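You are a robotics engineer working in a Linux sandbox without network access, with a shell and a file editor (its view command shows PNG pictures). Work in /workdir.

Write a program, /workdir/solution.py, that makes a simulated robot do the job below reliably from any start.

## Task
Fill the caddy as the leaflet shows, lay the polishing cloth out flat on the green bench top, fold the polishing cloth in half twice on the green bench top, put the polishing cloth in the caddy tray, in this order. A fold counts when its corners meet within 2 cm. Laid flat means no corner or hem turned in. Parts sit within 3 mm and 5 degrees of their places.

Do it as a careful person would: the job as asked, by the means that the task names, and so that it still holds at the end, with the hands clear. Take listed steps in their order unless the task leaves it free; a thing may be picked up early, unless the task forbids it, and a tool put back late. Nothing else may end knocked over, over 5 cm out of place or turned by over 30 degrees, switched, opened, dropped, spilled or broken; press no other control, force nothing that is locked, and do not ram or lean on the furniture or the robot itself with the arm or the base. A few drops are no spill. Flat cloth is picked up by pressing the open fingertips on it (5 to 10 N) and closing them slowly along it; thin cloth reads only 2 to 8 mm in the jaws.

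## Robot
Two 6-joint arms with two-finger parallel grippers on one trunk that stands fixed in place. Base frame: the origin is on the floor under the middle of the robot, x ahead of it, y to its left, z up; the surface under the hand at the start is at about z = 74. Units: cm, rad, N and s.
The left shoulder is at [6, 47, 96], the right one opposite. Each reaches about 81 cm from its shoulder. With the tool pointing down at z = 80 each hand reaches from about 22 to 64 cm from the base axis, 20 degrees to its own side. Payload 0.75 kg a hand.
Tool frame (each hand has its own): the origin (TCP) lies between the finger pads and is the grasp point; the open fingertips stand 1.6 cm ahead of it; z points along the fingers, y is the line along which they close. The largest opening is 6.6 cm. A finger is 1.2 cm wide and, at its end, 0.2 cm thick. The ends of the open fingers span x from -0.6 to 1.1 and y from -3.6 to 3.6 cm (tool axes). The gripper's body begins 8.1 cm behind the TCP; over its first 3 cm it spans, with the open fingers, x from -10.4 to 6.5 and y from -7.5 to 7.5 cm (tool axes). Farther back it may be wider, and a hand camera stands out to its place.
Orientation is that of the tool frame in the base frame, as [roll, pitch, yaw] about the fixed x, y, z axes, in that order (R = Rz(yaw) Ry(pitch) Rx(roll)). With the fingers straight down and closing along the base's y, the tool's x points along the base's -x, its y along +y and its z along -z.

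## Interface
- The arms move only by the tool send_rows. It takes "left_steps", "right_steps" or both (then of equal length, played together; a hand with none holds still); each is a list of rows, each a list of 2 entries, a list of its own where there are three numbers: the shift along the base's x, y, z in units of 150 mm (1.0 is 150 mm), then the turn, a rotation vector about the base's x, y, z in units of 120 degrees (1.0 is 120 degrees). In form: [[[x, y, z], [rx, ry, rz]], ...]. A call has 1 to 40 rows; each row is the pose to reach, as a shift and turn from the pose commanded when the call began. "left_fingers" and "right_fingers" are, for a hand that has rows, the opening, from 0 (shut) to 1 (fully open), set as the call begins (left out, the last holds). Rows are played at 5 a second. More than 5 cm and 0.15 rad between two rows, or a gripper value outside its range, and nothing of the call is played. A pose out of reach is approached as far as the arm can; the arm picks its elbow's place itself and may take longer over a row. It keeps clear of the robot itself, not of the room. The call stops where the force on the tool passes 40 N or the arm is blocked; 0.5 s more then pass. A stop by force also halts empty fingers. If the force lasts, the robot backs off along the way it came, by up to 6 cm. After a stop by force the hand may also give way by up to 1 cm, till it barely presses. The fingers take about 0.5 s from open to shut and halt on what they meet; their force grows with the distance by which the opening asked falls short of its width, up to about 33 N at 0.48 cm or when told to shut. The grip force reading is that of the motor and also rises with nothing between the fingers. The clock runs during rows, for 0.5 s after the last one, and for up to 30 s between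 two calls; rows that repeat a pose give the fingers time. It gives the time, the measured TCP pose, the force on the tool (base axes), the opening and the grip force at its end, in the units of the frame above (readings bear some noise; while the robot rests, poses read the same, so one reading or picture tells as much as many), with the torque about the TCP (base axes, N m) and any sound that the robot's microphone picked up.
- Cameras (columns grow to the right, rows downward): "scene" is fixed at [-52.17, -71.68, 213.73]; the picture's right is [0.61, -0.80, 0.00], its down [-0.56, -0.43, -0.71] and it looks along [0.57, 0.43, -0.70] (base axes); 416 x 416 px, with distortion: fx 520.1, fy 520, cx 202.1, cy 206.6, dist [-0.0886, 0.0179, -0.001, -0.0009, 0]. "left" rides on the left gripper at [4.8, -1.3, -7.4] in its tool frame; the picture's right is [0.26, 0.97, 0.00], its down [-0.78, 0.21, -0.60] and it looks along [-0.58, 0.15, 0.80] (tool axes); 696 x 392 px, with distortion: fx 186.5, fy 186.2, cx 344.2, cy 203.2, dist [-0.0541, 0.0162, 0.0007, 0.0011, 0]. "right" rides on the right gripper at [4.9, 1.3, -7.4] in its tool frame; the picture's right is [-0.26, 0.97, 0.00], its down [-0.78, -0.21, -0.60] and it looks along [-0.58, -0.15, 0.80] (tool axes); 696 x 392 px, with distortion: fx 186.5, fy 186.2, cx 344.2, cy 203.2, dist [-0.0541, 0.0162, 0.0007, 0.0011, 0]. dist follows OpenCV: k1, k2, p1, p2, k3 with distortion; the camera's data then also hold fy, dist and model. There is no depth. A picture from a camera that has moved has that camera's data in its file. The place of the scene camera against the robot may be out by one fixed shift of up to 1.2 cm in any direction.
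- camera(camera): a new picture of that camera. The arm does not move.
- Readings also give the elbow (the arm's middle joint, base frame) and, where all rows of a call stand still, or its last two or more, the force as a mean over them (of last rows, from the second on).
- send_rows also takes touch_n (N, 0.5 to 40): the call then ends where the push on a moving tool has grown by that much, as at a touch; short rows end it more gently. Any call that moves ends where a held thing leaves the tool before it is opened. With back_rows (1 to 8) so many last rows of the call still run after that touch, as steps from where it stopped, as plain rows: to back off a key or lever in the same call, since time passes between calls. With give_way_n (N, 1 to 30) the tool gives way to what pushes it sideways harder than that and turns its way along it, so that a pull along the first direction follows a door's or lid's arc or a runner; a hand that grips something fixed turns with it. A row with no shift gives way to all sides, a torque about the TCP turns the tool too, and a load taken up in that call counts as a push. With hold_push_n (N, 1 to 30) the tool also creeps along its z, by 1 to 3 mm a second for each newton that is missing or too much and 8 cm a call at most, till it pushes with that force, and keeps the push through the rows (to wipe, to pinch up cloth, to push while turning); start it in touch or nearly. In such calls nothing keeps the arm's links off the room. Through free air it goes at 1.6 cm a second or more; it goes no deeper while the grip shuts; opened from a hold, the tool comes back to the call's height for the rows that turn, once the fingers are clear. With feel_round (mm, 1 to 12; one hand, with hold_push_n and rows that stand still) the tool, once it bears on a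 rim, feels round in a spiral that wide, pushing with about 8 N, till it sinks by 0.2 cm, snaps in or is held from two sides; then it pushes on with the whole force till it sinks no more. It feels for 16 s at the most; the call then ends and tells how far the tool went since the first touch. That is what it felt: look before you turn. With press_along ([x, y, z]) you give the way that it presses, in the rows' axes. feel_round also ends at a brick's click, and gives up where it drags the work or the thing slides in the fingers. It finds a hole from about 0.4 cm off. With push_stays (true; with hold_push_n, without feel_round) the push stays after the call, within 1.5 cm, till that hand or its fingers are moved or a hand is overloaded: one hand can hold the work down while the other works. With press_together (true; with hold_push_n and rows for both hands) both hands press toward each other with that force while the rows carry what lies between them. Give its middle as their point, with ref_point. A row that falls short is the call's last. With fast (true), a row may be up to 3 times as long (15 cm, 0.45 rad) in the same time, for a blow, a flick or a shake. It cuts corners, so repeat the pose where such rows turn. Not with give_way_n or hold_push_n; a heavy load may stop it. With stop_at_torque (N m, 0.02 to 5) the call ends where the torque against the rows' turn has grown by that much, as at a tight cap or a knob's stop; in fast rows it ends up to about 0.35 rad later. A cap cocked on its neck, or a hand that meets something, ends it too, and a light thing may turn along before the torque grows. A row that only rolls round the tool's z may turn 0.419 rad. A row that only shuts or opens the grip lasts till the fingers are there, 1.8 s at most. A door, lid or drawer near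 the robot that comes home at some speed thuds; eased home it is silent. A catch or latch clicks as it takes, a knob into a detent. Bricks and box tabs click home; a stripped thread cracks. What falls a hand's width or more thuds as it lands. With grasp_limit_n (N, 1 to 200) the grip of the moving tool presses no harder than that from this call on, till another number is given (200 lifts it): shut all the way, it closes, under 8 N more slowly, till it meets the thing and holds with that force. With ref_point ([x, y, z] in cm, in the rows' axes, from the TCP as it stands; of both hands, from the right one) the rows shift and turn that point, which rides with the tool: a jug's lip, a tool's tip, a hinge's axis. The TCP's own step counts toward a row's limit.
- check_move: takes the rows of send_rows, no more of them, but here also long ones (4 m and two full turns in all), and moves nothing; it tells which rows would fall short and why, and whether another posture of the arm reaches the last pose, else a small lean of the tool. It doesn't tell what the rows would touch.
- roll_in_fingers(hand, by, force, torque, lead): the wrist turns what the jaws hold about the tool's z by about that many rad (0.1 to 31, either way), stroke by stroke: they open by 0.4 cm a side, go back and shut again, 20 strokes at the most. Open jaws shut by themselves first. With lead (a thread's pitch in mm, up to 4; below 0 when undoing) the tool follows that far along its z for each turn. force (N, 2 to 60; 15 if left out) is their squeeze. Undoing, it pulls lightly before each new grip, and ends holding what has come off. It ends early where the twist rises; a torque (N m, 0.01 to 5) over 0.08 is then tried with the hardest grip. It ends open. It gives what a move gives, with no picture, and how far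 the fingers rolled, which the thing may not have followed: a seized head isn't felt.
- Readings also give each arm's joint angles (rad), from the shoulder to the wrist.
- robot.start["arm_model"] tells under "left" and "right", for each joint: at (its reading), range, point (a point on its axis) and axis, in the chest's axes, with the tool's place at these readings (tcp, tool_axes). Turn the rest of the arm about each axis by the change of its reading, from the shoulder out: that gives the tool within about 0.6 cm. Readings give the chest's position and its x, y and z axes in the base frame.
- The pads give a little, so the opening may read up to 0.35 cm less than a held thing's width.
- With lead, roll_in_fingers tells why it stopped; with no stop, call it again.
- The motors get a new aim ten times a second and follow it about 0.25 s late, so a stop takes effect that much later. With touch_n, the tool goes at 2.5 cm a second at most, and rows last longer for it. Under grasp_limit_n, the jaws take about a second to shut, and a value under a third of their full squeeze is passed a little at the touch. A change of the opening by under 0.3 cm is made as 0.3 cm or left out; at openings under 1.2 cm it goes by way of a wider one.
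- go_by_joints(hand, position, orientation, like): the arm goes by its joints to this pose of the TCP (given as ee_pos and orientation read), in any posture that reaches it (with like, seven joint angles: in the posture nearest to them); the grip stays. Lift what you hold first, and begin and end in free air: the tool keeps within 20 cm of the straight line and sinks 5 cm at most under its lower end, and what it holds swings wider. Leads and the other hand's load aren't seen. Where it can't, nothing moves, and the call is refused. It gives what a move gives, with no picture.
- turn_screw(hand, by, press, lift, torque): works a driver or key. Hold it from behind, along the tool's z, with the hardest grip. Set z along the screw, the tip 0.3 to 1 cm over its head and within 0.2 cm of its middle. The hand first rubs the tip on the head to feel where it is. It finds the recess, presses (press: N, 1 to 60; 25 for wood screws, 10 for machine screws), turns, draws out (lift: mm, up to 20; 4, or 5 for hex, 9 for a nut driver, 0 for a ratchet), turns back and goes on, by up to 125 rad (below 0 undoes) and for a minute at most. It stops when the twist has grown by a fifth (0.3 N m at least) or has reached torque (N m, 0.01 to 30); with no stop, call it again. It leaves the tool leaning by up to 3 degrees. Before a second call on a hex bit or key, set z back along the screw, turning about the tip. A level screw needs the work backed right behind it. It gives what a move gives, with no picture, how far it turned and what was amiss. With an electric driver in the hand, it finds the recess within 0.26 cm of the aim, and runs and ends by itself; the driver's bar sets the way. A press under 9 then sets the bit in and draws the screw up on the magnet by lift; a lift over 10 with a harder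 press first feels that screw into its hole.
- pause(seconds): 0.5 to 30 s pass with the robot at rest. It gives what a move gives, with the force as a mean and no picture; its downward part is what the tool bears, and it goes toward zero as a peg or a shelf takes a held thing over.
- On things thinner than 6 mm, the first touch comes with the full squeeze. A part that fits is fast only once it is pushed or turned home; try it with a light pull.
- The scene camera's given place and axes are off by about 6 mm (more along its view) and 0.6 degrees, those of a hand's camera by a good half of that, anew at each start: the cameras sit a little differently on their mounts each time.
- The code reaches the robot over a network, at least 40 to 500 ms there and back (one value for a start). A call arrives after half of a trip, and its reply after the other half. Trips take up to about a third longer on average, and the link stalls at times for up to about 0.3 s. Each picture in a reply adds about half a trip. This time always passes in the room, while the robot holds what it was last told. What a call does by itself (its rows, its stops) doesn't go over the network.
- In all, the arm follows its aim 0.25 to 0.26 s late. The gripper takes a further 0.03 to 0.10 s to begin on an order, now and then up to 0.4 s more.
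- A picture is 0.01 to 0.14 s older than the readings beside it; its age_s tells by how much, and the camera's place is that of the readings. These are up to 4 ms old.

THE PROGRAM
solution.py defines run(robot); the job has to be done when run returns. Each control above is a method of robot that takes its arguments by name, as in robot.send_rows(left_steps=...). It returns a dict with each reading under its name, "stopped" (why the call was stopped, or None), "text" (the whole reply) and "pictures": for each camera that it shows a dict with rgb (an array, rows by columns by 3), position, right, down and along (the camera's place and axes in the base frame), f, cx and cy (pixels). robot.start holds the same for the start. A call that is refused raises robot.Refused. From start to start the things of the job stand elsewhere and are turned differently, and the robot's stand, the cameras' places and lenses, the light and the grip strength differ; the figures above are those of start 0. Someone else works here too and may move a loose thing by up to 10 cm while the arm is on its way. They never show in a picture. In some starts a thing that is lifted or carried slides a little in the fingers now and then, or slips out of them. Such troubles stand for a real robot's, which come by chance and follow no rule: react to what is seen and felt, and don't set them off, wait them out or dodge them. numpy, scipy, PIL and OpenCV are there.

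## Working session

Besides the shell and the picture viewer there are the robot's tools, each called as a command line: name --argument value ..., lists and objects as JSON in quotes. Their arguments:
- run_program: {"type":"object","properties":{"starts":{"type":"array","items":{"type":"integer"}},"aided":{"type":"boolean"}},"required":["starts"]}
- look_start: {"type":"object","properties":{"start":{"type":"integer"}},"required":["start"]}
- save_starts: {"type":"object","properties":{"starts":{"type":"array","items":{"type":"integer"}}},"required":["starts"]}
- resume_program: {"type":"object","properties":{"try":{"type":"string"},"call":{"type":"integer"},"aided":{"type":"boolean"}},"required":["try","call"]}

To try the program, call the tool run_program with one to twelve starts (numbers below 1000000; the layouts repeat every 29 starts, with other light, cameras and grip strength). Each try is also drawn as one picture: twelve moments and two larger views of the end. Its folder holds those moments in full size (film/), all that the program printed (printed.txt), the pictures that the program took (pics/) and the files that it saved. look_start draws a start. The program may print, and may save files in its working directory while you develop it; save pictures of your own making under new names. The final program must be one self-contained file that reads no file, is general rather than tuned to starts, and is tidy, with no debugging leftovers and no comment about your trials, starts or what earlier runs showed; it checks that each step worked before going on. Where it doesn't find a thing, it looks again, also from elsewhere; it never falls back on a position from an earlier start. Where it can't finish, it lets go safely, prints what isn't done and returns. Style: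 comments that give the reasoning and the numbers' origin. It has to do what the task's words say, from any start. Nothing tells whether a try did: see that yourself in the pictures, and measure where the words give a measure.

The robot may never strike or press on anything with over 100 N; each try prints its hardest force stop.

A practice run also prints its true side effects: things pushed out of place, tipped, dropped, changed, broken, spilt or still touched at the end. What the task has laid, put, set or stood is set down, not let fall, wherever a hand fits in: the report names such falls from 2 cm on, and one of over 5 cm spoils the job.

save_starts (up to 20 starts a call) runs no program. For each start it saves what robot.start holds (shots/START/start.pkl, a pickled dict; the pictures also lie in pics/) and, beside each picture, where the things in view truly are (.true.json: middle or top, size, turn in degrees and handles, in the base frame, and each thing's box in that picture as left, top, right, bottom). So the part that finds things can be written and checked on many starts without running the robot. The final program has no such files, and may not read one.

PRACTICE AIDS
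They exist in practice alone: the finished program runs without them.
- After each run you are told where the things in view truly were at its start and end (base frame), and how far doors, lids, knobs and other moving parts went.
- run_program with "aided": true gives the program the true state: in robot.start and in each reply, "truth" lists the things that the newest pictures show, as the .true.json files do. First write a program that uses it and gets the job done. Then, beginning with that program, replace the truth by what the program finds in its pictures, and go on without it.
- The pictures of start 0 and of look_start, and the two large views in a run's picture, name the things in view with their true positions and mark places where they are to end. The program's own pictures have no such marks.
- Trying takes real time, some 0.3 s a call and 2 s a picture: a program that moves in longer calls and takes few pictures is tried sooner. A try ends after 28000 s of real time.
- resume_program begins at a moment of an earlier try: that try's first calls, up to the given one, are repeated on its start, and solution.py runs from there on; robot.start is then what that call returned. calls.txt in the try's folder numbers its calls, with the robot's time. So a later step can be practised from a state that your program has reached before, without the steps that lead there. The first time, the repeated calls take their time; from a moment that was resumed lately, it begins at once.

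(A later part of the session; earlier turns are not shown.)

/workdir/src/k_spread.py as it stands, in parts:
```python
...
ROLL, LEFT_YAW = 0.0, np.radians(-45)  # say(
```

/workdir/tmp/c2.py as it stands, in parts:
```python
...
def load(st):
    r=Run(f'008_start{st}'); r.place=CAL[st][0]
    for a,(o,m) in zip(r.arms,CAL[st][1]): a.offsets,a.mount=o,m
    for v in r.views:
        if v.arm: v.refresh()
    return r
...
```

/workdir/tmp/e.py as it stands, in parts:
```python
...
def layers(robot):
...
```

View /workdir/tmp/v.png

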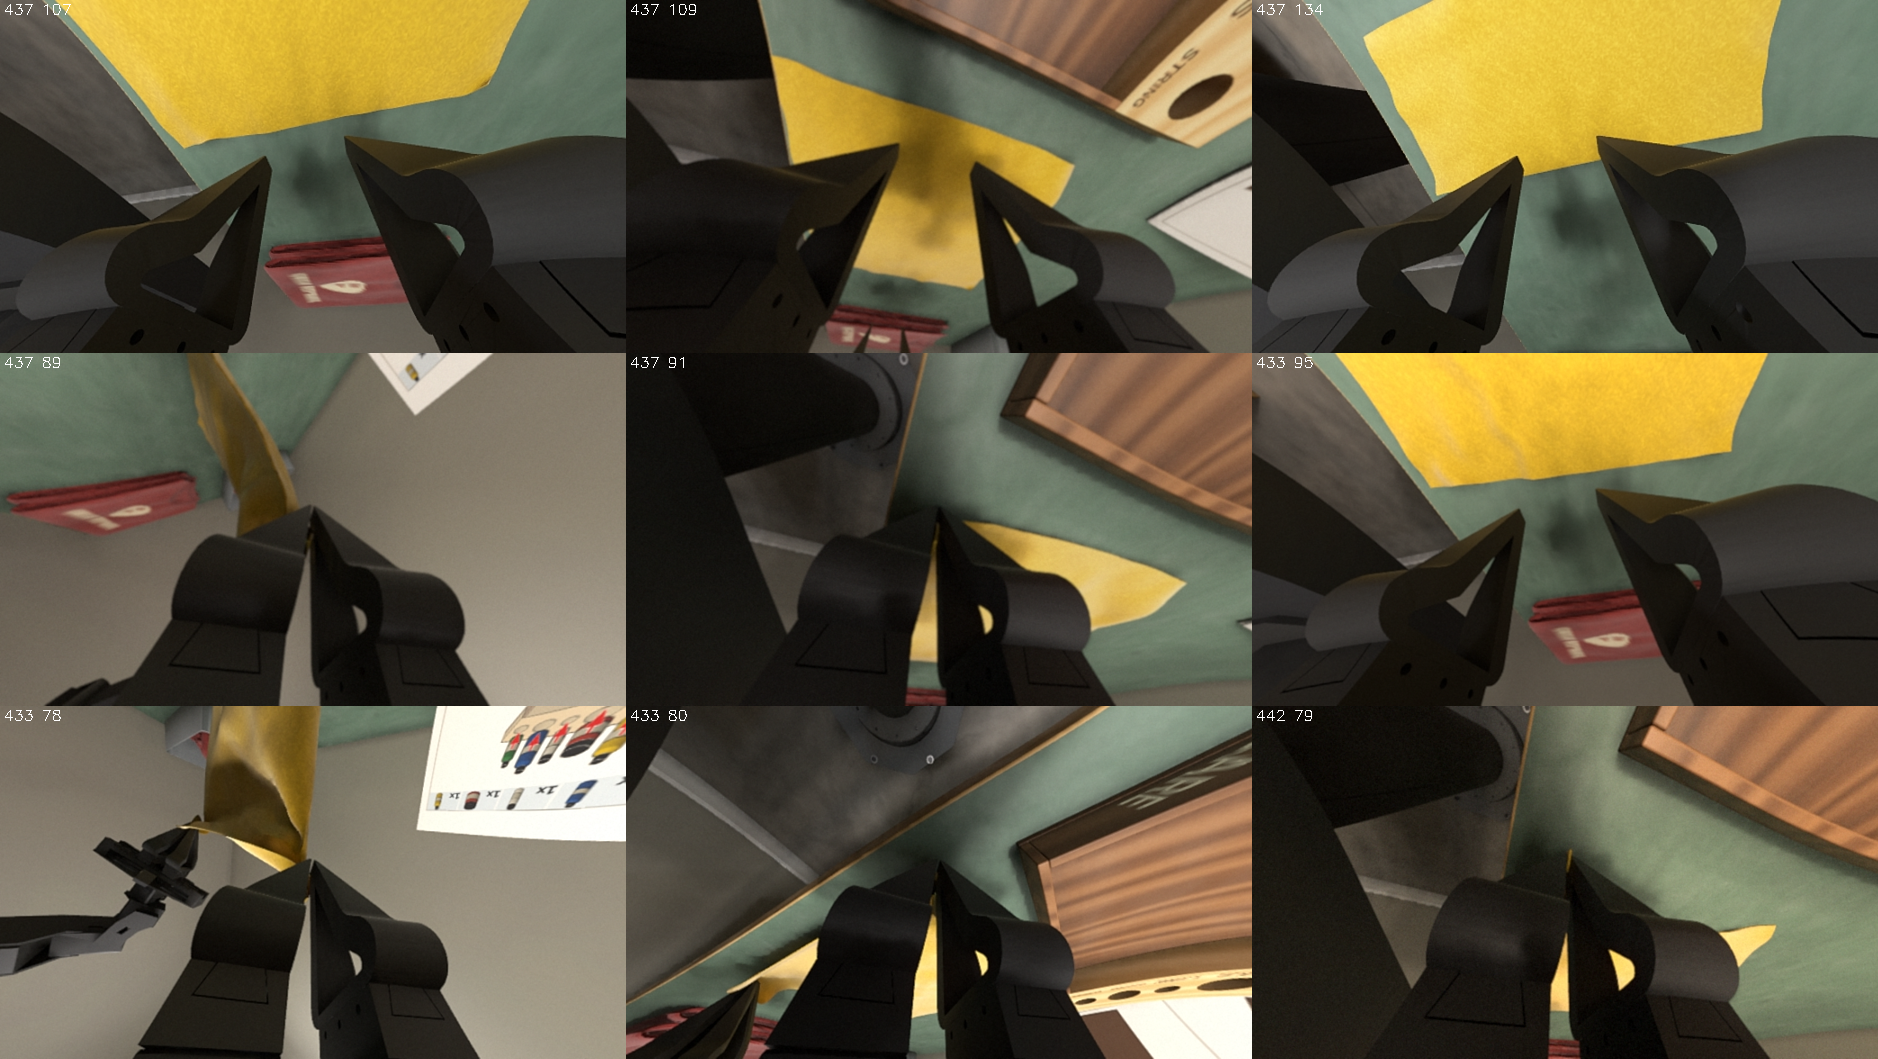

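```bash
cd /workdir
cat src/a_geom.py
```

```text
import cv2
import numpy as np
from scipy.ndimage import gaussian_filter, gaussian_filter1d
from scipy.optimize import least_squares
from scipy.spatial.transform import Rotation

# Lengths are in cm and angles in rad unless a name or a comment says degrees.

BENCH_Z = 74.0                        # the bench top, from the robot's description
UP = np.array([0.0, 0.0, 1.0])


class Trouble(Exception):
    """A step that could not be done, with the reason."""


# ---------------------------------------------------------------- geometry

def rot_x(a):
    c, s = np.cos(a), np.sin(a)
    return np.array([[1, 0, 0], [0, c, -s], [0, s, c]])


def rot_y(a):
    c, s = np.cos(a), np.sin(a)
    return np.array([[c, 0, s], [0, 1, 0], [-s, 0, c]])


def rot_z(a):
    c, s = np.cos(a), np.sin(a)
    return np.array([[c, -s, 0], [s, c, 0], [0, 0, 1]])


def rot_of(vector):
    return cv2.Rodrigues(np.asarray(vector, float))[0]


def vector_of(rot):
    return Rotation.from_matrix(rot).as_rotvec()


def wrap(a, period=2 * np.pi):
    return (a + period / 2) % period - period / 2


def norm(v):
    return np.linalg.norm(v, axis=-1)


def unit(v):
    v = np.asarray(v, float)
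    return v / (norm(v)[..., None] + 1e-12)


def heading(v):
    return np.arctan2(v[1], v[0])


def flat(angle):
    """The level unit vector with this heading."""
    return np.array([np.cos(angle), np.sin(angle), 0.0])


def at_height(p, z):
    return np.array([p[0], p[1], z], float)


def turn_onto(a, b):
    """The least rotation that takes the unit vector a to b."""
    return rot_of(unit(np.cross(a, b)) * np.arctan2(norm(np.cross(a, b)), a @ b))


def frame_of(axis):
    """A rotation that takes the upward direction to the axis and keeps y level."""
    return rot_z(heading(axis)) @ rot_y(np.arccos(np.clip(axis[2], -1, 1)))


def tool(yaw, tilt=0.0, roll=0.0):
    """Fingers down, raised by tilt toward the heading yaw, then rolled about themselves.

    Without roll the jaws close level and across that heading, and the camera is behind them.
    """
    return rot_z(yaw) @ rot_y(-tilt) @ np.diag([-1.0, 1.0, -1.0]) @ rot_z(roll)


def aimed(target, distance, yaw, tilt, roll=0.0):
    """The tool pose that points at the target, which the camera then sees clear of the fingers."""
    rot = tool(yaw, np.radians(tilt), np.radians(roll))
    return np.asarray(target, float) - rot[:, 2] * distance, rot


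def lifted(pose, height):
    return pose[0] + UP * height, pose[1]


def blend(a, b, t):
    """The pose (position, rotation) a share t of the way from a to b."""
    return a[0] + (b[0] - a[0]) * t, rot_of(vector_of(b[1] @ a[1].T) * t) @ a[1]


def given_pose(picture):
    """A camera's position and axes (right, down, along) as its picture gives them."""
    axes = np.array([picture["right"], picture["down"], picture["along"]], float).T
    return np.array(picture["position"], float), Rotation.from_matrix(axes).as_matrix()


def eased(count):
    """Shares of a way for count rows: slow at both ends, so the soft joints don't overshoot."""
    speed = np.minimum(1.0, np.minimum(np.arange(1, count + 1) / 2, np.arange(count, 0, -1) / 3))
    return np.cumsum(speed) / speed.sum()


# ---------------------------------------------------------------- arms

# Link lengths as robot.start["arm_model"] gives them.
UPPER_ARM = np.array([5.955, 0.0, 30.0])
FOREARM, WRIST_TO_TCP = 30.0, 20.0
LINK_TO_TOOL = np.array([[0.0, 0.0, 1.0], [0.0, 1.0, 0.0], [-1.0, 0.0, 0.0]])
TIP = 1.6                             # the fingertips stand this far ahead of the TCP
MAX_OPENING = 6.6
# Half the width of each joint's friction band: how far the command must lead before it moves.
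FRICTION = np.radians([0.11, 0.9, 0.43, 0.15, 0.15, 0.12])


class Arm:
    """One arm: its kinematics, its state and the corrections found for its readings."""

    def __init__(self, name, start):
        self.name = name
        self.side = 1.0 if name == "left" else -1.0
        model = start["arm_model"][name]
        self.shoulder = np.array(start["chest position"]) + model["point"][1]
        self.limits = np.delete(np.array(model["range"]), 2, axis=0)    # the third is a dummy
        self.offsets = np.zeros(6)    # true joint angles less the read ones
        self.mount = np.zeros(6)      # shift and turn of the camera on its mount (tool axes)
        self.friction = FRICTION.copy()
        self.lead = np.zeros(6)       # the side of its friction band on which each joint rests
        self.read(start)
        self.command = self.forward(self.q)
        self.goal = self.pose
        (p, rot), (eye, axes) = self.pose, given_pose(start["pictures"][name])
        self.eye = (rot.T @ (eye - p), rot.T @ axes)      # the camera's given place on the tool

    def links(self, q):
        """Elbow, wrist, TCP and the tool's rotation at the joint angles q."""
        turn = -self.side
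        rot = rot_z(turn * q[0]) @ rot_y(q[1])
        elbow = self.shoulder + rot @ UPPER_ARM
        rot = rot @ rot_y(q[2] - np.pi / 2)
        wrist = elbow + rot[:, 0] * FOREARM
        rot = rot @ rot_x(turn * q[3]) @ rot_y(q[4]) @ rot_x(turn * q[5])
        return elbow, wrist, wrist + rot[:, 0] * WRIST_TO_TCP, rot @ LINK_TO_TOOL

    def forward(self, q):
        return self.links(q)[2:]

    def camera(self, q):
        """The true pose of the hand's camera at the joint readings q."""
        p, rot = self.forward(q + self.offsets)
        return p + rot @ (self.eye[0] + self.mount[:3]), rot @ rot_of(self.mount[3:]) @ self.eye[1]

    def inverse(self, pose, like=None):
        """Joint angles for a pose, elbow up and the wrist nearest to like; None out of reach."""
        turn = -self.side
        w = pose[0] - pose[1][:, 2] * WRIST_TO_TCP - self.shoulder
        out, upper = np.hypot(w[0], w[1]), norm(UPPER_ARM)
        cosine = (upper ** 2 + w @ w - FOREARM ** 2) / (2 * upper * norm(w))
        if abs(cosine) > 1:
            return None
        rise = np.arctan2(w[2], out) + np.arccos(cosine)
        fore = np.arctan2(w[2] - upper * np.sin(rise), out - upper * np.cos(rise))
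        q1 = np.pi / 2 - np.arctan2(UPPER_ARM[0], UPPER_ARM[2]) - rise
        m = (rot_z(heading(w)) @ rot_y(-fore)).T @ pose[1] @ LINK_TO_TOOL.T
        q = np.array([turn * heading(w), q1, np.pi / 2 - fore - q1,
                      turn * np.arctan2(m[1, 0], -m[2, 0]), np.arccos(np.clip(m[0, 0], -1, 1)),
                      turn * np.arctan2(m[0, 1], m[0, 2])])
        flipped = np.r_[q[:3], wrap(q[3] + np.pi), -q[4], wrap(q[5] + np.pi)]
        if like is None:              # the forearm rolled as little as possible
            return q if abs(q[3]) <= np.pi / 2 else flipped
        return min((q, flipped), key=lambda c: np.abs(c - like).sum())

    def within_limits(self, q):
        """Whether joint angles keep 1 cm from the stretched arm, and a margin to the limits."""
        return q[2] > 0.55 and np.all(q > self.limits[:, 0] + 0.1) and np.all(q < self.limits[:, 1] - 0.1)

    def reaches(self, pose, like=None):
        q = self.inverse(pose, like)
        return q is not None and self.within_limits(q)

    def read(self, reply):
        value = lambda key: reply[self.name + "_" + key]
        self.q = np.delete(np.array(value("joint angles")), 2)
        # The pose is read more finely than the angles are, so the angles are refined from it.
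        fine = self.inverse((np.array(value("ee_pos")),
                             Rotation.from_euler("xyz", value("orientation")).as_matrix()), self.q)
        if fine is not None and np.abs(fine - self.q).max() < 0.006:
            self.q = fine
        self.width = value("gripper_width")
        self.grip = value("grip_force")
        self.force = np.array(value("force"))

    @property
    def angles(self):
        return self.q + self.offsets

    @property
    def pose(self):
        """Where the tool truly is, as far as the calibration knows."""
        return self.forward(self.angles)

    def bearing(self, point):
        return heading(point - self.shoulder)

    def line(self, *poses, speed=15.0):
        """Joint angles, one set a row, for straight moves through the poses at speed cm/s."""
        poses = [self.goal, *poses]
        spans = [max(norm(b[0] - a[0]) / (speed / 5), norm(vector_of(b[1] @ a[1].T)) / 0.11, 1e-6)
                 for a, b in zip(poses, poses[1:])]
        ends = np.r_[0, np.cumsum(spans)]
        path = []
        for t in eased(int(np.ceil(ends[-1] + 1.5)) if ends[-1] > 0.3 else 1) * ends[-1]:
            i = min(np.searchsorted(ends, t, "right"), len(spans)) - 1
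            path.append(blend(poses[i], poses[i + 1], (t - ends[i]) / spans[i]))
        return self.follow(path)

    def follow(self, poses):
        path, q = [], self.angles
        for pose in poses:
            q = self.inverse(pose, q)
            if q is None:
                raise Trouble(f"the {self.name} hand can't reach {np.round(pose[0])}")
            path.append(q)
        return path

    def swing(self, *poses, speed=18.0):
        """Like line, but straight in the joints: safe through the wrist's singular posture."""
        qs = [self.angles] + [self.inverse(pose) for pose in poses]
        if any(q is None for q in qs):
            raise Trouble(f"the {self.name} hand can't reach {np.round(poses[-1][0])}")
        dense = np.vstack([np.linspace(a, b, 20)[:-1] for a, b in zip(qs, qs[1:])] + [qs[-1]])
        way = [self.forward(q) for q in dense]
        ends = np.r_[0, np.cumsum([max(norm(b[0] - a[0]) / (speed / 5), np.abs(dq).max() / 0.2,
                                       norm(vector_of(b[1] @ a[1].T)) / 0.11, 1e-6)
                                   for a, b, dq in zip(way, way[1:], np.diff(dense, axis=0))])]
        shares = eased(int(np.ceil(ends[-1] + 1.5))) * ends[-1]
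        return list(np.array([np.interp(shares, ends, column) for column in dense.T]).T)

    def commands(self, path):
        """The poses to command for a path: each joint is led by its friction band."""
        out, before = [], self.angles
        for q in path:
            moving = np.abs(q - before) > 4e-4
            self.lead = np.where(moving, np.sign(q - before), self.lead)
            before = np.where(moving, q, before)
            out.append(self.forward(q - self.offsets + self.friction * self.lead))
        return out

    def resync(self):
        """Take the command to be what it must be if the arm rests freely where it is read."""
        self.command = self.forward(self.q + self.friction * self.lead)


class Rig:
    """The robot's calls, in true poses."""

    def __init__(self, robot):
        self.robot = robot
        self.left, self.right = Arm("left", robot.start), Arm("right", robot.start)
        self.arms = (self.left, self.right)

    def update(self, reply):
        for arm in self.arms:
            arm.read(reply)

    def play(self, paths, opening=None, hold=0, free=True, **options):
        """Play {arm: path} together and return why the robot stopped, or None.

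        opening is {arm: cm}; hold repeats the last row; free=False says that the hand may
        lean on something, so that where it rests tells nothing about its command.
        """
        count = max(len(path) for path in paths.values())
        plans = {}
        for arm, path in paths.items():
            path = np.array([arm.angles, *path])
            shares = np.linspace(0, len(path) - 1, count + 1)[1:]
            rows = np.array([np.interp(shares, np.arange(len(path)), c) for c in path.T]).T
            plans[arm] = [arm.command] + arm.commands(rows)
            arm.goal = arm.forward(rows[-1])
        # A row may be 5 cm and 0.15 rad long at most; longer ones are cut for both hands alike.
        cuts = [max(int(max(norm(p[i + 1][0] - p[i][0]) / 4.9,
                            norm(vector_of(p[i + 1][1] @ p[i][1].T)) / 0.147)) + 1
                    for p in plans.values()) for i in range(count)]
        for arm, p in plans.items():
            plans[arm] = [blend(p[i], p[i + 1], (k + 1) / n)
                          for i, n in enumerate(cuts) for k in range(n)] + p[-1:] * hold
        for arm, cm in (opening or {}).items():
            options[arm.name + "_fingers"] = float(np.clip(cm / MAX_OPENING, 0, 1))
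        stopped = None
        for first in range(0, sum(cuts) + hold, 40):
            for arm, plan in plans.items():
                chunk, (p0, rot0) = plan[first:first + 40], arm.command
                options[arm.name + "_steps"] = [
                    [((p - p0) / 15).tolist(), (vector_of(rot @ rot0.T) / np.radians(120)).tolist()]
                    for p, rot in chunk]
                arm.command = chunk[-1]
            reply = self.robot.send_rows(**options)
            self.update(reply)
            stopped = reply["stopped"] or ("out of reach" if "out of reach" in reply["text"] else None)
            if stopped:
                break
        for arm in plans:
            if free or stopped:
                arm.resync()
            if stopped:
                arm.goal = arm.pose
        return stopped

    def look(self, arm=None):
        """A new picture from an arm's camera, or from the scene camera."""
        name = arm.name if arm else "scene"
        return View(self.robot.camera(camera=name)["pictures"][name], arm)

    def move(self, arm, *poses, speed=15.0, opening=None, **options):
        return self.play({arm: arm.line(*poses, speed=speed)},
                         None if opening is None else {arm: opening}, **options)

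    def swing(self, arm, *poses, speed=18.0, opening=None, **options):
        return self.play({arm: arm.swing(*poses, speed=speed)},
                         None if opening is None else {arm: opening}, **options)

    def jaws(self, arm, opening, rows=3, **options):
        """Open or shut the jaws with the command left as it is."""
        reply = self.robot.send_rows(**{
            arm.name + "_steps": [[[0, 0, 0], [0, 0, 0]]] * rows,
            arm.name + "_fingers": float(np.clip(opening / MAX_OPENING, 0, 1))}, **options)
        self.update(reply)

    def settle(self, arm, pose, tolerance=0.1, tries=4):
        """Correct the last millimetres, in free air, till the tool is at the pose."""
        for _ in range(tries):
            now = arm.pose
            if norm(now[0] - pose[0]) + 8 * norm(vector_of(now[1] @ pose[1].T)) < tolerance:
                break
            before, aim, lead = arm.angles, arm.follow([pose])[0], arm.lead
            aim = np.where(np.abs(aim - before) > 0.001, aim, before)
            if self.play({arm: [aim]}, hold=1):
                break
            # A joint that turned round and went too far has less friction than was thought.
            over = (arm.angles - aim) * arm.lead * (arm.lead == -lead)
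            arm.friction = np.clip(arm.friction - 0.3 * over, 0.2 * FRICTION, 1.4 * FRICTION)
            arm.resync()
        arm.goal = pose

    def shut(self, arm):
        """Shut the jaws and wait till they have come to rest."""
        self.jaws(arm, 0)
        for _ in range(8):
            before = arm.width
            self.jaws(arm, 0, rows=2)
            if before - arm.width < 0.03 and arm.grip > 6:
                break
```

```bash
cd /workdir && cat src/g_work.py; sed -n 1,143p src/e_scene.py; cat tmp/mock2.py; sed -n '125,140p' runs/017_start437/calls.txt | cut -c1-150
```

```text
# ---------------------------------------------------------------- getting to know the workplace

# Views as the point looked at (from the caddy's middle), the distance, the heading (degrees off
# the bearing from the shoulder), the tilt and the roll. Those of the caddy differ in every joint,
# so that the calibration can tell the joints' errors apart.
CADDY_VIEWS = {
    "left": [((4, 0), 26, 0, 10, 0), ((4, 0), 22, 0, 28, 60), ((8, 0), 17, 0, 20, -70),
             ((4, 0), 22, -69, 25, 0), ((4, 0), 22, 57, 25, 0)],
    "right": [((4, 0), 38, 0, 50, 0), ((4, 0), 34, -17, 48, 60), ((4, 0), 34, 11, 48, -60)]}
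BOARD_VIEWS = [((16, 16), 24, 12, 18, 0), ((10, 22), 23, -63, 25, 0), ((-9, 22), 23, -78, 15, 0),
               ((-9, 22), 23, 90, 20, 0), ((8, 24), 23, 65, 25, 0)]
WIDER_VIEWS = [((14, 38), 24, 30, 22, 0), ((-4, 42), 24, 0, 15, 0), ((-4, 40), 24, -70, 22, 0),
               ((20, 4), 22, 20, 30, 0), ((14, -20), 28, 0, 42, 0), ((-6, -22), 26, 0, 35, 0),
               ((-12, 4), 22, 60, 15, 0)]
ABOVE_ALL = BENCH_Z + 17              # the TCP is clear of every bottle at this height


class Workplace:
    """The rig, and what its cameras have found out about the arms and the bench."""

    def __init__(self, robot):
        self.rig = Rig(robot)
        self.left, self.right = self.rig.arms
        self.scene = None

    def go(self, arm, pose, opening=None, load=None, speed=20.0):
        """Move through free air to the pose; load is the bottle in the hand."""
        balls = hand_balls(max(arm.width, opening or 0))
        if load:
            balls = np.vstack([balls, load.balls()])
        for _ in range(3):
            poses = self.scene.route(arm, pose, balls, load) if self.scene else [pose]
            stopped = self.rig.swing(arm, *poses, opening=opening, speed=speed, hold=2)
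            # A row that falls short ends its call, but the way can be taken up from there.
            if stopped != "out of reach":
                break
        if stopped and norm(arm.pose[0] - pose[0]) > 1.5:
            raise Trouble(f"the {arm.name} hand was stopped on its way: {stopped}")

    def park(self, arm):
        """Bring a hand up and to its own side, out of the other's way."""
        self.go(arm, (arm.shoulder + [30, 8 * arm.side, 4], tool(0.25 * arm.side)))

    def views(self, arm, table):
        """The pictures from those of a table's views that the arm reaches, one at a time."""
        for (dx, dy), distance, turn, tilt, roll in table:
            target = at_height(self.scene.caddy[:2] + [dx, dy], BENCH_Z + 2)
            pose = aimed(target, distance, arm.bearing(target) + np.radians(turn), tilt, roll)
            if arm.reaches(pose):
                self.go(arm, pose, opening=0, speed=24)
                yield self.rig.look(arm)

    def get_acquainted(self):
        """Find the caddy, calibrate both arms on it, then find the bottles."""
        pictures = self.rig.robot.start["pictures"]
        views = [View(pictures["scene"])] + [View(pictures[arm.name], arm) for arm in self.rig.arms]
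        self.park(self.right)
        place, score = match_caddy(views)
        for y in (25, 5, 45):
            if score < 0.45:
                self.go(self.left, aimed([45, y, BENCH_Z], 30, self.left.bearing([45, y, 0]), 12), opening=0)
                views.append(self.rig.look(self.left))
                place, score = match_caddy(views)
        if score < 0.3:
            raise Trouble("the caddy was not found")
        self.scene = Scene(self.rig.arms, place)
        calibration = Calibration(self.rig.arms, place)
        views = self.calibrate(self.left, calibration) + list(self.views(self.left, BOARD_VIEWS))
        self.park(self.left)
        self.calibrate(self.right, calibration)
        self.park(self.right)
        for view in views:
            view.refresh()
        self.find_bottles(views)

    def calibrate(self, arm, calibration):
        views, used = [], 0
        for view in self.views(arm, CADDY_VIEWS[arm.name] * 2):
            views.append(view)
            used += calibration.add(view)
            self.scene.caddy = calibration.place
            if used == len(CADDY_VIEWS[arm.name]):
                break
        if used < 2:
            raise Trouble(f"the {arm.name} camera didn't make out the caddy")
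        return views

    def caddy_in(self, view, reaches, spread):
        """The caddy's origin and rotation as this view shows them, and how many edge points fit."""
        (p, axes), _, count = register(view, self.scene.caddy, reaches, spread, self.scene.known())
        rot = view.pose[1] @ axes.T
        say("  count", count)
        return view.pose[0] - rot @ p, rot, count

    def look_again(self):
        """Find everything anew, after something has turned out not to be where it was."""
        scene = self.scene
        views = list(self.views(self.left, CADDY_VIEWS["left"][:1]))
        scene.caddy = match_caddy(views + [self.rig.look()])[0]
        views += self.views(self.left, CADDY_VIEWS["left"][1:])
        scene.caddy = match_caddy(views)[0]
        for bottle in scene.bottles:
            bottle.base = scene.hole(bottle) if bottle.seated else None
        poses = [self.caddy_in(view, (8, 5, 3, 2.5), (1.0, 0.03)) for view in views]
        places = [[*p[:2], heading(rot[:, 0])] for p, rot, count in poses if count >= 35]
        if not places:
            raise Trouble("the caddy was not found again")
        scene.caddy = np.median(places, axis=0)
        self.find_bottles(views + list(self.views(self.left, BOARD_VIEWS)))

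    def find_bottles(self, views):
        """Find the bottles in the views, with more views and farther afield if one is missing."""
        scene = self.scene
        scene.find_furniture(views)
        for bottle in scene.bottles:
            bottle.base, bottle.axis = scene.hole(bottle), UP
            bottle.seated = bottle.seated and bottle.sits_in_hole(views)
            bottle.base = bottle.base if bottle.seated else None
        for span, least in (((-16, 45), 0.5), ((-42, 60), 0.3)):
            # The white stick is the hardest to tell, so the others are ruled out first.
            missing = sorted((b for b in scene.bottles if b.base is None), key=lambda b: b.colour is None)
            if missing and least < 0.5:
                views = views + list(self.views(self.left, WIDER_VIEWS))
            for bottle in missing:
                if bottle.search(views, np.arange(20, 80, 0.9), scene.caddy[1] + np.arange(*span, 0.9)) < least:
                    bottle.base = None
                else:
                    bottle.straighten()


# ---------------------------------------------------------------- what stands in the way

BOARD_HALF, BOARD_TOP = np.array([16.0, 5.0]), 1.2
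LEAFLET_HALF, LEAFLET_HEIGHT, LEAFLET_DEPTH = 21.0, 26.5, 13.4      # an A3 sheet leaning back


def hand_balls(opening):
    """The hand as balls in tool axes: rows of x, y, z and radius."""
    balls = []
    for z in (TIP, 0.8, 0.0, -1.0, -2.2, -3.5, -5.0, -6.5):        # the fingers' wedges
        back = TIP - z
        xs = np.linspace(-0.6 - 0.195 * back, min(0.9 + 0.3 * back, 2.9), 3)
        balls += [(x, side * (opening / 2 + y), z, 0.0) for x in xs for side in (1, -1)
                  for y in (0.0, min(0.25 + 0.37 * back, 2.6))]
    # The body as the robot's description gives it, the camera's housing and the wrist.
    balls += [(x, y, -8.7, 1.0) for x in np.linspace(-9.8, 5.9, 9) for y in np.linspace(-6.9, 6.9, 8)]
    balls += [(x, y, -11.0, 1.0) for x in (-9.8, 5.9) for y in np.linspace(-6.9, 6.9, 8)]
    balls += [(5.8, y, -7.0, 1.2) for y in (-3.0, -1.0, 1.0, 3.0)]
    return np.array(balls + [(0, 0, z, 4.5) for z in (-13, -17, -21)])


class Scene:
    """Where the caddy, the board, the leaflet and the bottles are, and how to keep clear of them."""

    def __init__(self, arms, caddy):
        self.arms, self.caddy = arms, caddy
        self.board = self.leaflet = self.front = None
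        self.bottles = [Bottle(name, self) for name in BOTTLES]

    def find_furniture(self, views):
        """Find the bench's front edge, the board beside the caddy and the leaflet behind it."""
        xs, ys = np.arange(10, 95, 0.5), self.caddy[1] + np.arange(-45, 60, 0.5)

        def board(x, y):
            outside = np.maximum(np.abs(x) - BOARD_HALF[0], np.abs(y) - BOARD_HALF[1])
            return outside < 0, 2.0 * ((outside > 0.3) & (outside < 2))

        def leaflet(x, y):
            within = np.abs(y) < LEAFLET_HALF
            return (within & (x > 0.2) & (x < 1.8),
                    within & (x < -0.2) & (x > -1.8) | ~within & (np.abs(y) < 24) & (np.abs(x + 0.5) < 1.5))

        def paper(view):
            return ramp(view.sat, 0.3, 0.22) * ramp(view.val, 140, 170) * (1 - view.bench()), view.bench()

        votes = votes_from_above(views, lambda view: (wood(view), view.bench()), xs, ys, BENCH_Z + BOARD_TOP)
        votes[0][self.caddy_distance(grid(xs, ys, BENCH_Z)) < 0.5] = -1
        place, score = match_shape(votes, xs, ys, board, 20, np.radians(np.arange(-44, 45, 2)))
        self.board = place if score > 0.8 else None
        votes = votes_from_above(views, paper, xs, ys, BENCH_Z)
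        # The front edge is where the green begins.
        green = np.tanh(votes[1][xs < self.caddy[0]] / 2).mean(1)
        self.front = xs[np.cumsum(green + 0.2).argmin()] + 0.25
        place, score = match_shape([np.tanh(v / 2) for v in votes], xs, ys, leaflet, 25,
                                   np.radians(np.arange(-44, 45, 2)))
        self.leaflet = place if score > 0.25 else None

    def caddy_distance(self, points):
        origin, rot = caddy_pose(self.caddy)
        p = (points - origin) @ rot
        whole = box_distance(np.concatenate([np.abs(p[..., :2]) - CADDY_HALF, p[..., 2:] - CADDY_TOP], -1))
        inner = CADDY_HALF - CADDY_WALL
        in_tray = np.minimum.reduce([p[..., 0] + inner[0], BLOCK_X - p[..., 0], inner[1] - np.abs(p[..., 1])])
        over_tray = np.minimum(np.hypot(in_tray, np.maximum(p[..., 2] - CADDY_TOP, 0)), p[..., 2] - CADDY_FLOOR)
        return np.where(in_tray > 0, over_tray, whole)

    def hole(self, bottle):
        """Where the bottle's base belongs."""
        return in_caddy(self.caddy, (HOLE_X, HOLES[bottle.name][0], CADDY_FLOOR))

    def move_caddy(self, place):
        self.caddy = place
        for bottle in self.bottles:
            if bottle.seated:
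                bottle.base = self.hole(bottle)

    def known(self, but=None):
        return [b for b in self.bottles if b is not but and b.base is not None]

    def distance(self, points, skip=None, caddy=True):
        """From points to the nearest thing, with one bottle left out."""
        out = [points[..., 2] - BENCH_Z] + ([self.caddy_distance(points)] if caddy else [])
        for arm in self.arms:         # the robot's platform and the arms' feet, from the pictures
            p = points - arm.shoulder
            out += [box_distance(np.stack([p[..., 0] - 11.5, p[..., 2] + 12.5], -1)),
                    box_distance(np.stack([norm(p[..., :2]) - 8.5, p[..., 2] - 4.0], -1))]
        if self.board is not None:
            p = (points - at_height(self.board, BENCH_Z)) @ rot_z(self.board[2])
            out.append(box_distance(np.concatenate(
                [np.abs(p[..., :2]) - BOARD_HALF - 0.15, p[..., 2:] - BOARD_TOP], -1)))
        if self.leaflet is not None:
            x, y, z = np.moveaxis((points - at_height(self.leaflet, BENCH_Z)) @ rot_z(self.leaflet[2]), -1, 0)
            front = (z * LEAFLET_DEPTH - x * LEAFLET_HEIGHT) / np.hypot(LEAFLET_DEPTH, LEAFLET_HEIGHT)
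            out.append(box_distance(np.stack([front, np.abs(y) - LEAFLET_HALF - 0.5, z - LEAFLET_HEIGHT], -1)))
        out += [bottle.distance(points) for bottle in self.known(skip)]
        return np.minimum.reduce(out)

    def clearance(self, poses, balls, skip=None):
        """For each tool pose, the least gap between the balls that ride on it and the scene."""
        points = np.array([p + balls[:, :3] @ rot.T for p, rot in poses])
        return (self.distance(points, skip) - balls[:, 3]).min(1)

    def uncovered(self, view, but):
        """1 for the pixels that show neither the fingers nor a known bottle other than but."""
        mask = view.free.copy()
        for bottle in self.known(but):
            pixels = view.project(bottle.rims())
            if pixels.min() > -9e3:
                cv2.fillConvexPoly(mask, cv2.convexHull(pixels.astype(np.int32)), 0)
        return mask

    @staticmethod
    def raised(arm, pose, height):
        """The pose so much higher, and nearer as far as need be: higher up the arm reaches less far."""
        p = pose[0] + UP * height
        for _ in range(15):
            if arm.reaches((p, pose[1])):
                break
            p = p - flat(arm.bearing(p))
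        return p, pose[1]

    def route(self, arm, goal, balls, skip=None):
        """Poses that lead the arm to the goal clear of things: straight if so, else over them."""
        ends = min(self.clearance([arm.pose, goal], balls, skip).min(), 1.5)
        best = (-np.inf, [goal])
        for first, last in ((0, 0), (0, 4), (4, 0), (4, 4), (9, 4), (4, 9), (9, 9), (14, 9), (14, 14), (19, 19)):
            poses = [self.raised(arm, pose, height)
                     for pose, height in ((arm.pose, first), (goal, last)) if height] + [goal]
            try:
                path = np.array([arm.angles] + arm.swing(*poses, speed=8))
            except Trouble:
                continue
            gaps = self.clearance([arm.forward(q) for q in path], balls, skip)
            # Near the ends the gap can't be wider than it is there; on the way it should be 2 cm.
            way = np.array([arm.forward(q)[0] for q in path])
            away = np.minimum(norm(way - way[0]), norm(way - way[-1]))
            short = (gaps - np.minimum(2.0, ends - 0.25 + 0.3 * away)).min()
            if short >= 0:
                return poses
            best = max(best, (short, poses), key=lambda b: b[0])
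        return best[1]
from mock import *
import mock
class M2(Mock):
    hang=None; fold=.17
    def send_rows(s,**k):
        before=dict(s.w); r=Mock.send_rows(s,**k)
        for n,a in s.arms.items():
            if k.get(n+'_fingers')==0 and s.hang and norm((a.pose[0]-HANG)[:2])<9: s.w[n]=s.fold if a.pose[0][2]>97 and n=='right' else .06
            if k.get(n+'_fingers')==0 and before[n] in(.06,.17): s.w[n]=before[n]
        return s.reply()
    def camera(s,camera):
        if camera=='scene' or not s.hang or abs(s.arms[camera].pose[1][2,2])>.1: return Mock.camera(s,camera)
        pic=dict(START0['pictures'][camera]); a=s.arms[camera]; a.width=s.w[camera]; v=View(pic,a); im=np.zeros((392,696,3),np.uint8); im[:]=(130,150,125)
        L=s.hang[0]; P=HANG+np.array([[0,0,0],[1,1,-L],[6,2,13-L],[-5,-4,13-L],[0,3,13-L],[1,-2,13-L]]); u=v.project(np.linspace(P[:,None],P[None],8).reshape(-1,3),spread=30); u=u[u[:,0]>-9e3]
        cv2.fillConvexPoly(im,cv2.convexHull(u.astype(np.int32)),(135,100,10)); pic['rgb']=im
        return dict(pictures={camera:pic})
mock.Mock=M2; Mock=M2.__mro__[1]
for cy in map(int,sys.argv[1:]):
    print('=====',cy); m,w,F=setup(cy); e=F.edge
    def apex(ways):
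        if list(ways)==[F.right]: m.poly=poly((31,e-23),(44,e-36),(54,e-34),(47,e-5))
    hooked(m,F,'release',apex)
    def nxt(*a):
        if len(m.hang)>1: m.hang=m.hang[1:]
    hooked(m,F,'pass_on',nxt)
    for fold,hang in((.17,[20,35,41,41]),(.06,[30,41])):
        m.fold=fold; m.hang=hang; m.poly=poly((47,cy-42),(40,cy-49),(38,cy-58),(50,cy-63),(56,cy-53),(53,cy-48))
        t=time.time(); O=F.look('x'); F.open_out(O); print('cpu',time.time()-t,m.t)
    m.hang=None; F.release=lambda *a:Handling.release(F,*a)
    m.poly=rect(27,58.5,e,e-31.5); O=F.look('f'); F.fold_once(O,O.quadrangle()[0])
    m.poly=rect(27.5,59,e-1.75,e-17.5); O=F.look('1'); C=O.quadrangle()[0]; F.fold_again(O,C,6)
    m.poly=rect(29.5,45.3,e-1.75,e-17.5); O=F.look('2'); F.put_in_tray(O,O.quadrangle()[0]); print(m.t)
125 290.9 s send_rows
126 296.6 s send_rows
127 299.8 s send_rows
128 299.9 s camera
129 302.2 s send_rows
130 302.4 s camera
131 305.3 s send_rows
132 305.4 s camera
133 311.9 s send_rows
134 312.2 s camera
135 314.0 s send_rows
136 318.7 s send_rows
137 318.9 s camera
138 321.5 s send_rows
139 322.6 s send_rows
140 323.8 s send_rows
```

```bash
cd /workdir && python3 - <<'E'
import pickle
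L=pickle.load(open('runs/018_start431/log.pkl','rb'))
for e in L[4:19]+L[116:123]:
    if e['call']=='send_rows': a=e['args']; print(e['n'],e['time_s'],len(a['right_steps']),a.get('right_fingers'),a.get('hold_push_n'),'w',e['right_gripper_width'],'g',e['right_grip_force'],'F',e['right_force'],e['right_ee_pos'],e['right_wrist_torque'])
print(L[9]['text'][:600])
L=pickle.load(open('runs/017_start437/log.pkl','rb'))
for e in L[109:121]:
    if e['call']=='send_rows': a=e['args']; print(e['n'],e['time_s'],a.get('right_fingers'),a.get('hold_push_n'),'w',e['left_gripper_width'],e['right_gripper_width'],'g',e['left_grip_force'],e['right_grip_force'],'F',e['left_force'][2],e['right_force'][2])
E
```

```text
5 291.6 5 None None w 4.53 g 0.1 F [1.4, 1.2, 1.6] [42.79, -14.75, 76.31] [-0.17, 0.11, 0.05]
6 293.4 6 0.6818181818181819 6 w 4.55 g 0.2 F [-3.6, -2.9, 11.9] [42.84, -14.71, 76.02] [-0.11, -0.09, 0.0]
7 299.7 5 0.0 6 w 0.28 g 3.8 F [1.4, 2.0, 9.6] [42.89, -14.59, 76.02] [-0.12, 0.18, 0.01]
8 300.7 2 0.0 6 w 0.28 g 3.1 F [1.7, 1.9, 8.3] [42.88, -14.59, 76.02] [-0.12, 0.18, -0.02]
9 301.7 2 0.0 6 w 0.28 g 3.4 F [-1.9, -1.4, 8.1] [42.89, -14.59, 76.02] [0.07, -0.06, -0.01]
10 302.7 2 0.0 6 w 0.28 g 3.8 F [1.5, 1.2, 9.4] [42.88, -14.59, 76.02] [-0.09, 0.16, 0.01]
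11 303.7 2 0.0 6 w 0.28 g 3.8 F [1.3, 1.6, 9.0] [42.88, -14.59, 76.02] [-0.08, 0.15, 0.01]
12 304.7 2 0.0 6 w 0.28 g 3.9 F [1.5, 0.7, 8.6] [42.88, -14.59, 76.02] [-0.11, 0.16, 0.02]
13 305.6 2 0.0 6 w 0.28 g 3.9 F [0.9, 1.7, 7.9] [42.88, -14.59, 76.02] [-0.07, 0.17, 0.0]
14 307.2 5 None None w 0.25 g 3.8 F [3.4, 3.2, -4.3] [42.41, -14.78, 76.92] [-0.05, 0.04, 0.01]
16 308.9 5 None None w 0.25 g 3.5 F [-0.9, -0.5, 2.0] [42.56, -14.94, 76.08] [-0.04, 0.18, -0.01]
17 310.8 6 0.0 6 w 0.25 g 3.3 F [-3.2, -3.5, 9.1] [42.63, -14.9, 76.02] [0.08, -0.06, -0.03]
18 312.7 5 0.7500000000000001 6 w 4.78 g 0.0 F [-1.8, -1.9, 8.1] [42.67, -14.93, 76.04] [0.04, 0.05, 0.01]
19 314.1 4 None None w 4.9 g 0.0 F [0.4, 0.5, -4.6] [42.36, -14.8, 79.81] [0.06, -0.19, -0.01]
117 472.0 5 None None w 0.6 g 24.1 F [-0.2, -1.0, 6.8] [31.34, -9.18, 76.4] [-0.15, 0.08, -0.02]
118 473.8 6 0.0 6 w 0.6 g 24.4 F [-0.8, -2.1, 8.1] [31.34, -9.18, 76.35] [-0.17, 0.08, -0.05]
119 475.6 5 0.8333333333333334 6 w 5.47 g 0.6 F [-1.5, -0.6, 12.3] [31.36, -9.21, 75.95] [-0.04, 0.42, 0.09]
120 477.0 4 None None w 5.45 g 0.1 F [0.7, 1.1, -4.4] [31.08, -9.52, 79.63] [0.1, -0.17, 0.07]Traceback (most recent call last):
  File "<stdin>", line 4, in <module>
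KeyError: 'right_steps'
```

```bash
cd /workdir && python3 - <<'E'
import pickle
L=pickle.load(open('runs/018_start431/log.pkl','rb'))
print(L[6]['text'][:700])
for e in L[76:88]+L[110:116]:
    if e['call']=='send_rows' and 'right_steps' in e['args']: a=e['args']; print(e['n'],e['time_s'],len(a['right_steps']),a.get('right_fingers'),a.get('hold_push_n'),'w',e['right_gripper_width'],'g',e['right_grip_force'],'F',e['right_force'],e['right_ee_pos'])
L=pickle.load(open('runs/017_start437/log.pkl','rb'))
for e in L[109:121]+L[138:147]:
    if e['call']=='send_rows': a=e['args']; print(e['n'],e['time_s'],a.get('right_fingers'),a.get('hold_push_n'),'w',e['left_gripper_width'],e['right_gripper_width'],'g',e['left_grip_force'],e['right_grip_force'],'F',e['left_force'][2],e['right_force'][2])
E
```

```text
time_s: 299.7
left_ee_pos: [37.21, 54.09, 101.27]
left_orientation: [-3.107, 0.066, -2.874]
left_force: [3.6, 0.1, 0.1]
left_mean force: [2.51, 0.5, -0.23]
left_wrist_torque: [-0.01, -0.02, 0.01]
left_gripper_width: 2.44
left_grip_force: 0.0
left_joint angles: [-0.244, -0.159, 0.0, 1.909, 0.035, 1.325, 0.012]
left_elbow: [7.1, 47.3, 126.6]
right_ee_pos: [42.89, -14.59, 76.02]
right_orientation: [3.098, -0.023, 3.009]
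right_force: [1.4, 2.0, 9.6]
right_mean force: [2.07, 2.14, 9.09]
right_wrist_torque: [-0.12, 0.18, 0.01]
right_gripper_width: 0.28
right_grip_force: 3.8
right_joint angles: [0.702, 0.747, 0.0, 1.468, 0.059, 0.911, 0.799]
right_elbow: [24.9, -31.0, 114.0]
right joints allow a tu
77 397.2 2 None None w 5.98 g 0.0 F [-0.3, -0.8, 2.0] [39.8, -14.16, 76.16]
78 399.0 6 0.9090909090909092 6 w 6.03 g 1.3 F [-4.4, -3.2, 12.5] [39.89, -14.07, 76.02]
79 405.4 5 0.0 6 w 0.48 g 2.9 F [-3.2, -4.3, 8.8] [40.23, -14.16, 75.99]
80 406.4 2 0.0 6 w 0.48 g 2.8 F [-2.7, -3.5, 8.5] [40.23, -14.16, 75.99]
81 407.4 2 0.0 6 w 0.48 g 3.0 F [-3.8, -3.6, 8.3] [40.23, -14.16, 75.99]
82 408.4 2 0.0 6 w 0.48 g 2.8 F [-3.5, -2.7, 9.0] [40.23, -14.16, 75.99]
83 409.4 2 0.0 6 w 0.48 g 2.5 F [-2.5, -4.4, 8.9] [40.23, -14.16, 75.99]
84 410.4 2 0.0 6 w 0.48 g 2.2 F [-2.0, -3.3, 9.2] [40.23, -14.16, 75.99]
85 411.4 2 0.0 6 w 0.48 g 2.6 F [-2.7, -4.4, 8.7] [40.23, -14.16, 75.98]
86 412.9 5 None None w 0.3 g 24.0 F [5.4, 4.4, -5.3] [39.29, -14.24, 77.19]
87 416.6 15 None None w 0.3 g 24.4 F [0.0, 1.2, -3.9] [39.62, -13.74, 91.26]
111 464.1 5 None None w 4.97 g 0.3 F [0.5, -0.5, 2.6] [31.3, -9.37, 76.23]
112 465.9 6 0.7575757575757576 6 w 4.99 g 0.5 F [0.1, 0.6, 9.0] [31.33, -9.35, 75.97]
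113 467.7 5 0.0 6 w 0.99 g 24.0 F [-2.7, -4.3, 7.5] [31.26, -9.39, 76.07]
114 468.7 2 0.0 6 w 0.97 g 24.1 F [-1.4, -2.2, 8.2] [31.25, -9.38, 76.07]
115 470.3 5 None None w 0.6 g 23.6 F [0.5, 0.6, -4.9] [31.15, -9.52, 76.97]
110 255.7 None None w 4.51 4.45 g 0.1 0.2 F 2.1 1.4
111 257.0 None None w 4.51 4.45 g 0.0 0.1 F 1.7 2.4
112 258.8 0.6818181818181819 6 w 4.51 4.48 g 0.0 0.4 F 9.2 12.0
113 265.4 0.0 6 w 0.77 0.22 g 3.2 31.4 F 9.3 8.5
114 266.5 0.0 6 w 0.77 0.22 g 3.9 32.3 F 9.5 10.1
115 267.6 0.0 6 w 0.77 0.22 g 3.5 31.9 F 9.0 9.7
116 268.7 0.0 6 w 0.77 0.22 g 3.2 31.8 F 9.4 7.3
117 269.8 0.0 6 w 0.77 0.22 g 3.4 31.9 F 9.5 9.1
118 270.9 0.0 6 w 0.77 0.22 g 3.4 32.2 F 8.8 9.4
119 272.0 0.0 6 w 0.77 0.22 g 4.2 32.4 F 8.4 10.0
120 273.7 None None w 0.22 0.22 g 25.8 32.2 F -4.1 -4.2
121 279.9 None None w 0.26 0.22 g 25.8 32.3 F -4.2 0.3
139 322.6 None None w 4.54 4.48 g 0.1 0.0 F 3.2 3.0
140 323.8 None None w 4.54 4.48 g 0.0 0.0 F 1.8 1.2
141 324.9 None None w 4.54 4.48 g 0.1 0.1 F 1.9 -5.0
142 326.8 0.6818181818181819 6 w 4.54 4.48 g 0.0 0.1 F 9.9 2.9
143 328.7 0.6818181818181819 6 w 4.54 4.51 g 0.0 1.0 F 8.7 9.2
144 331.6 0.0 6 w 0.19 0.26 g 33.5 28.1 F 8.3 9.9
145 332.7 0.0 6 w 0.19 0.26 g 32.9 27.1 F 7.7 9.3
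146 334.4 None None w 0.19 0.26 g 33.3 27.7 F -5.4 -4.8
147 339.1 None None w 0.19 0.26 g 33.4 27.4 F -0.9 -4.3
```

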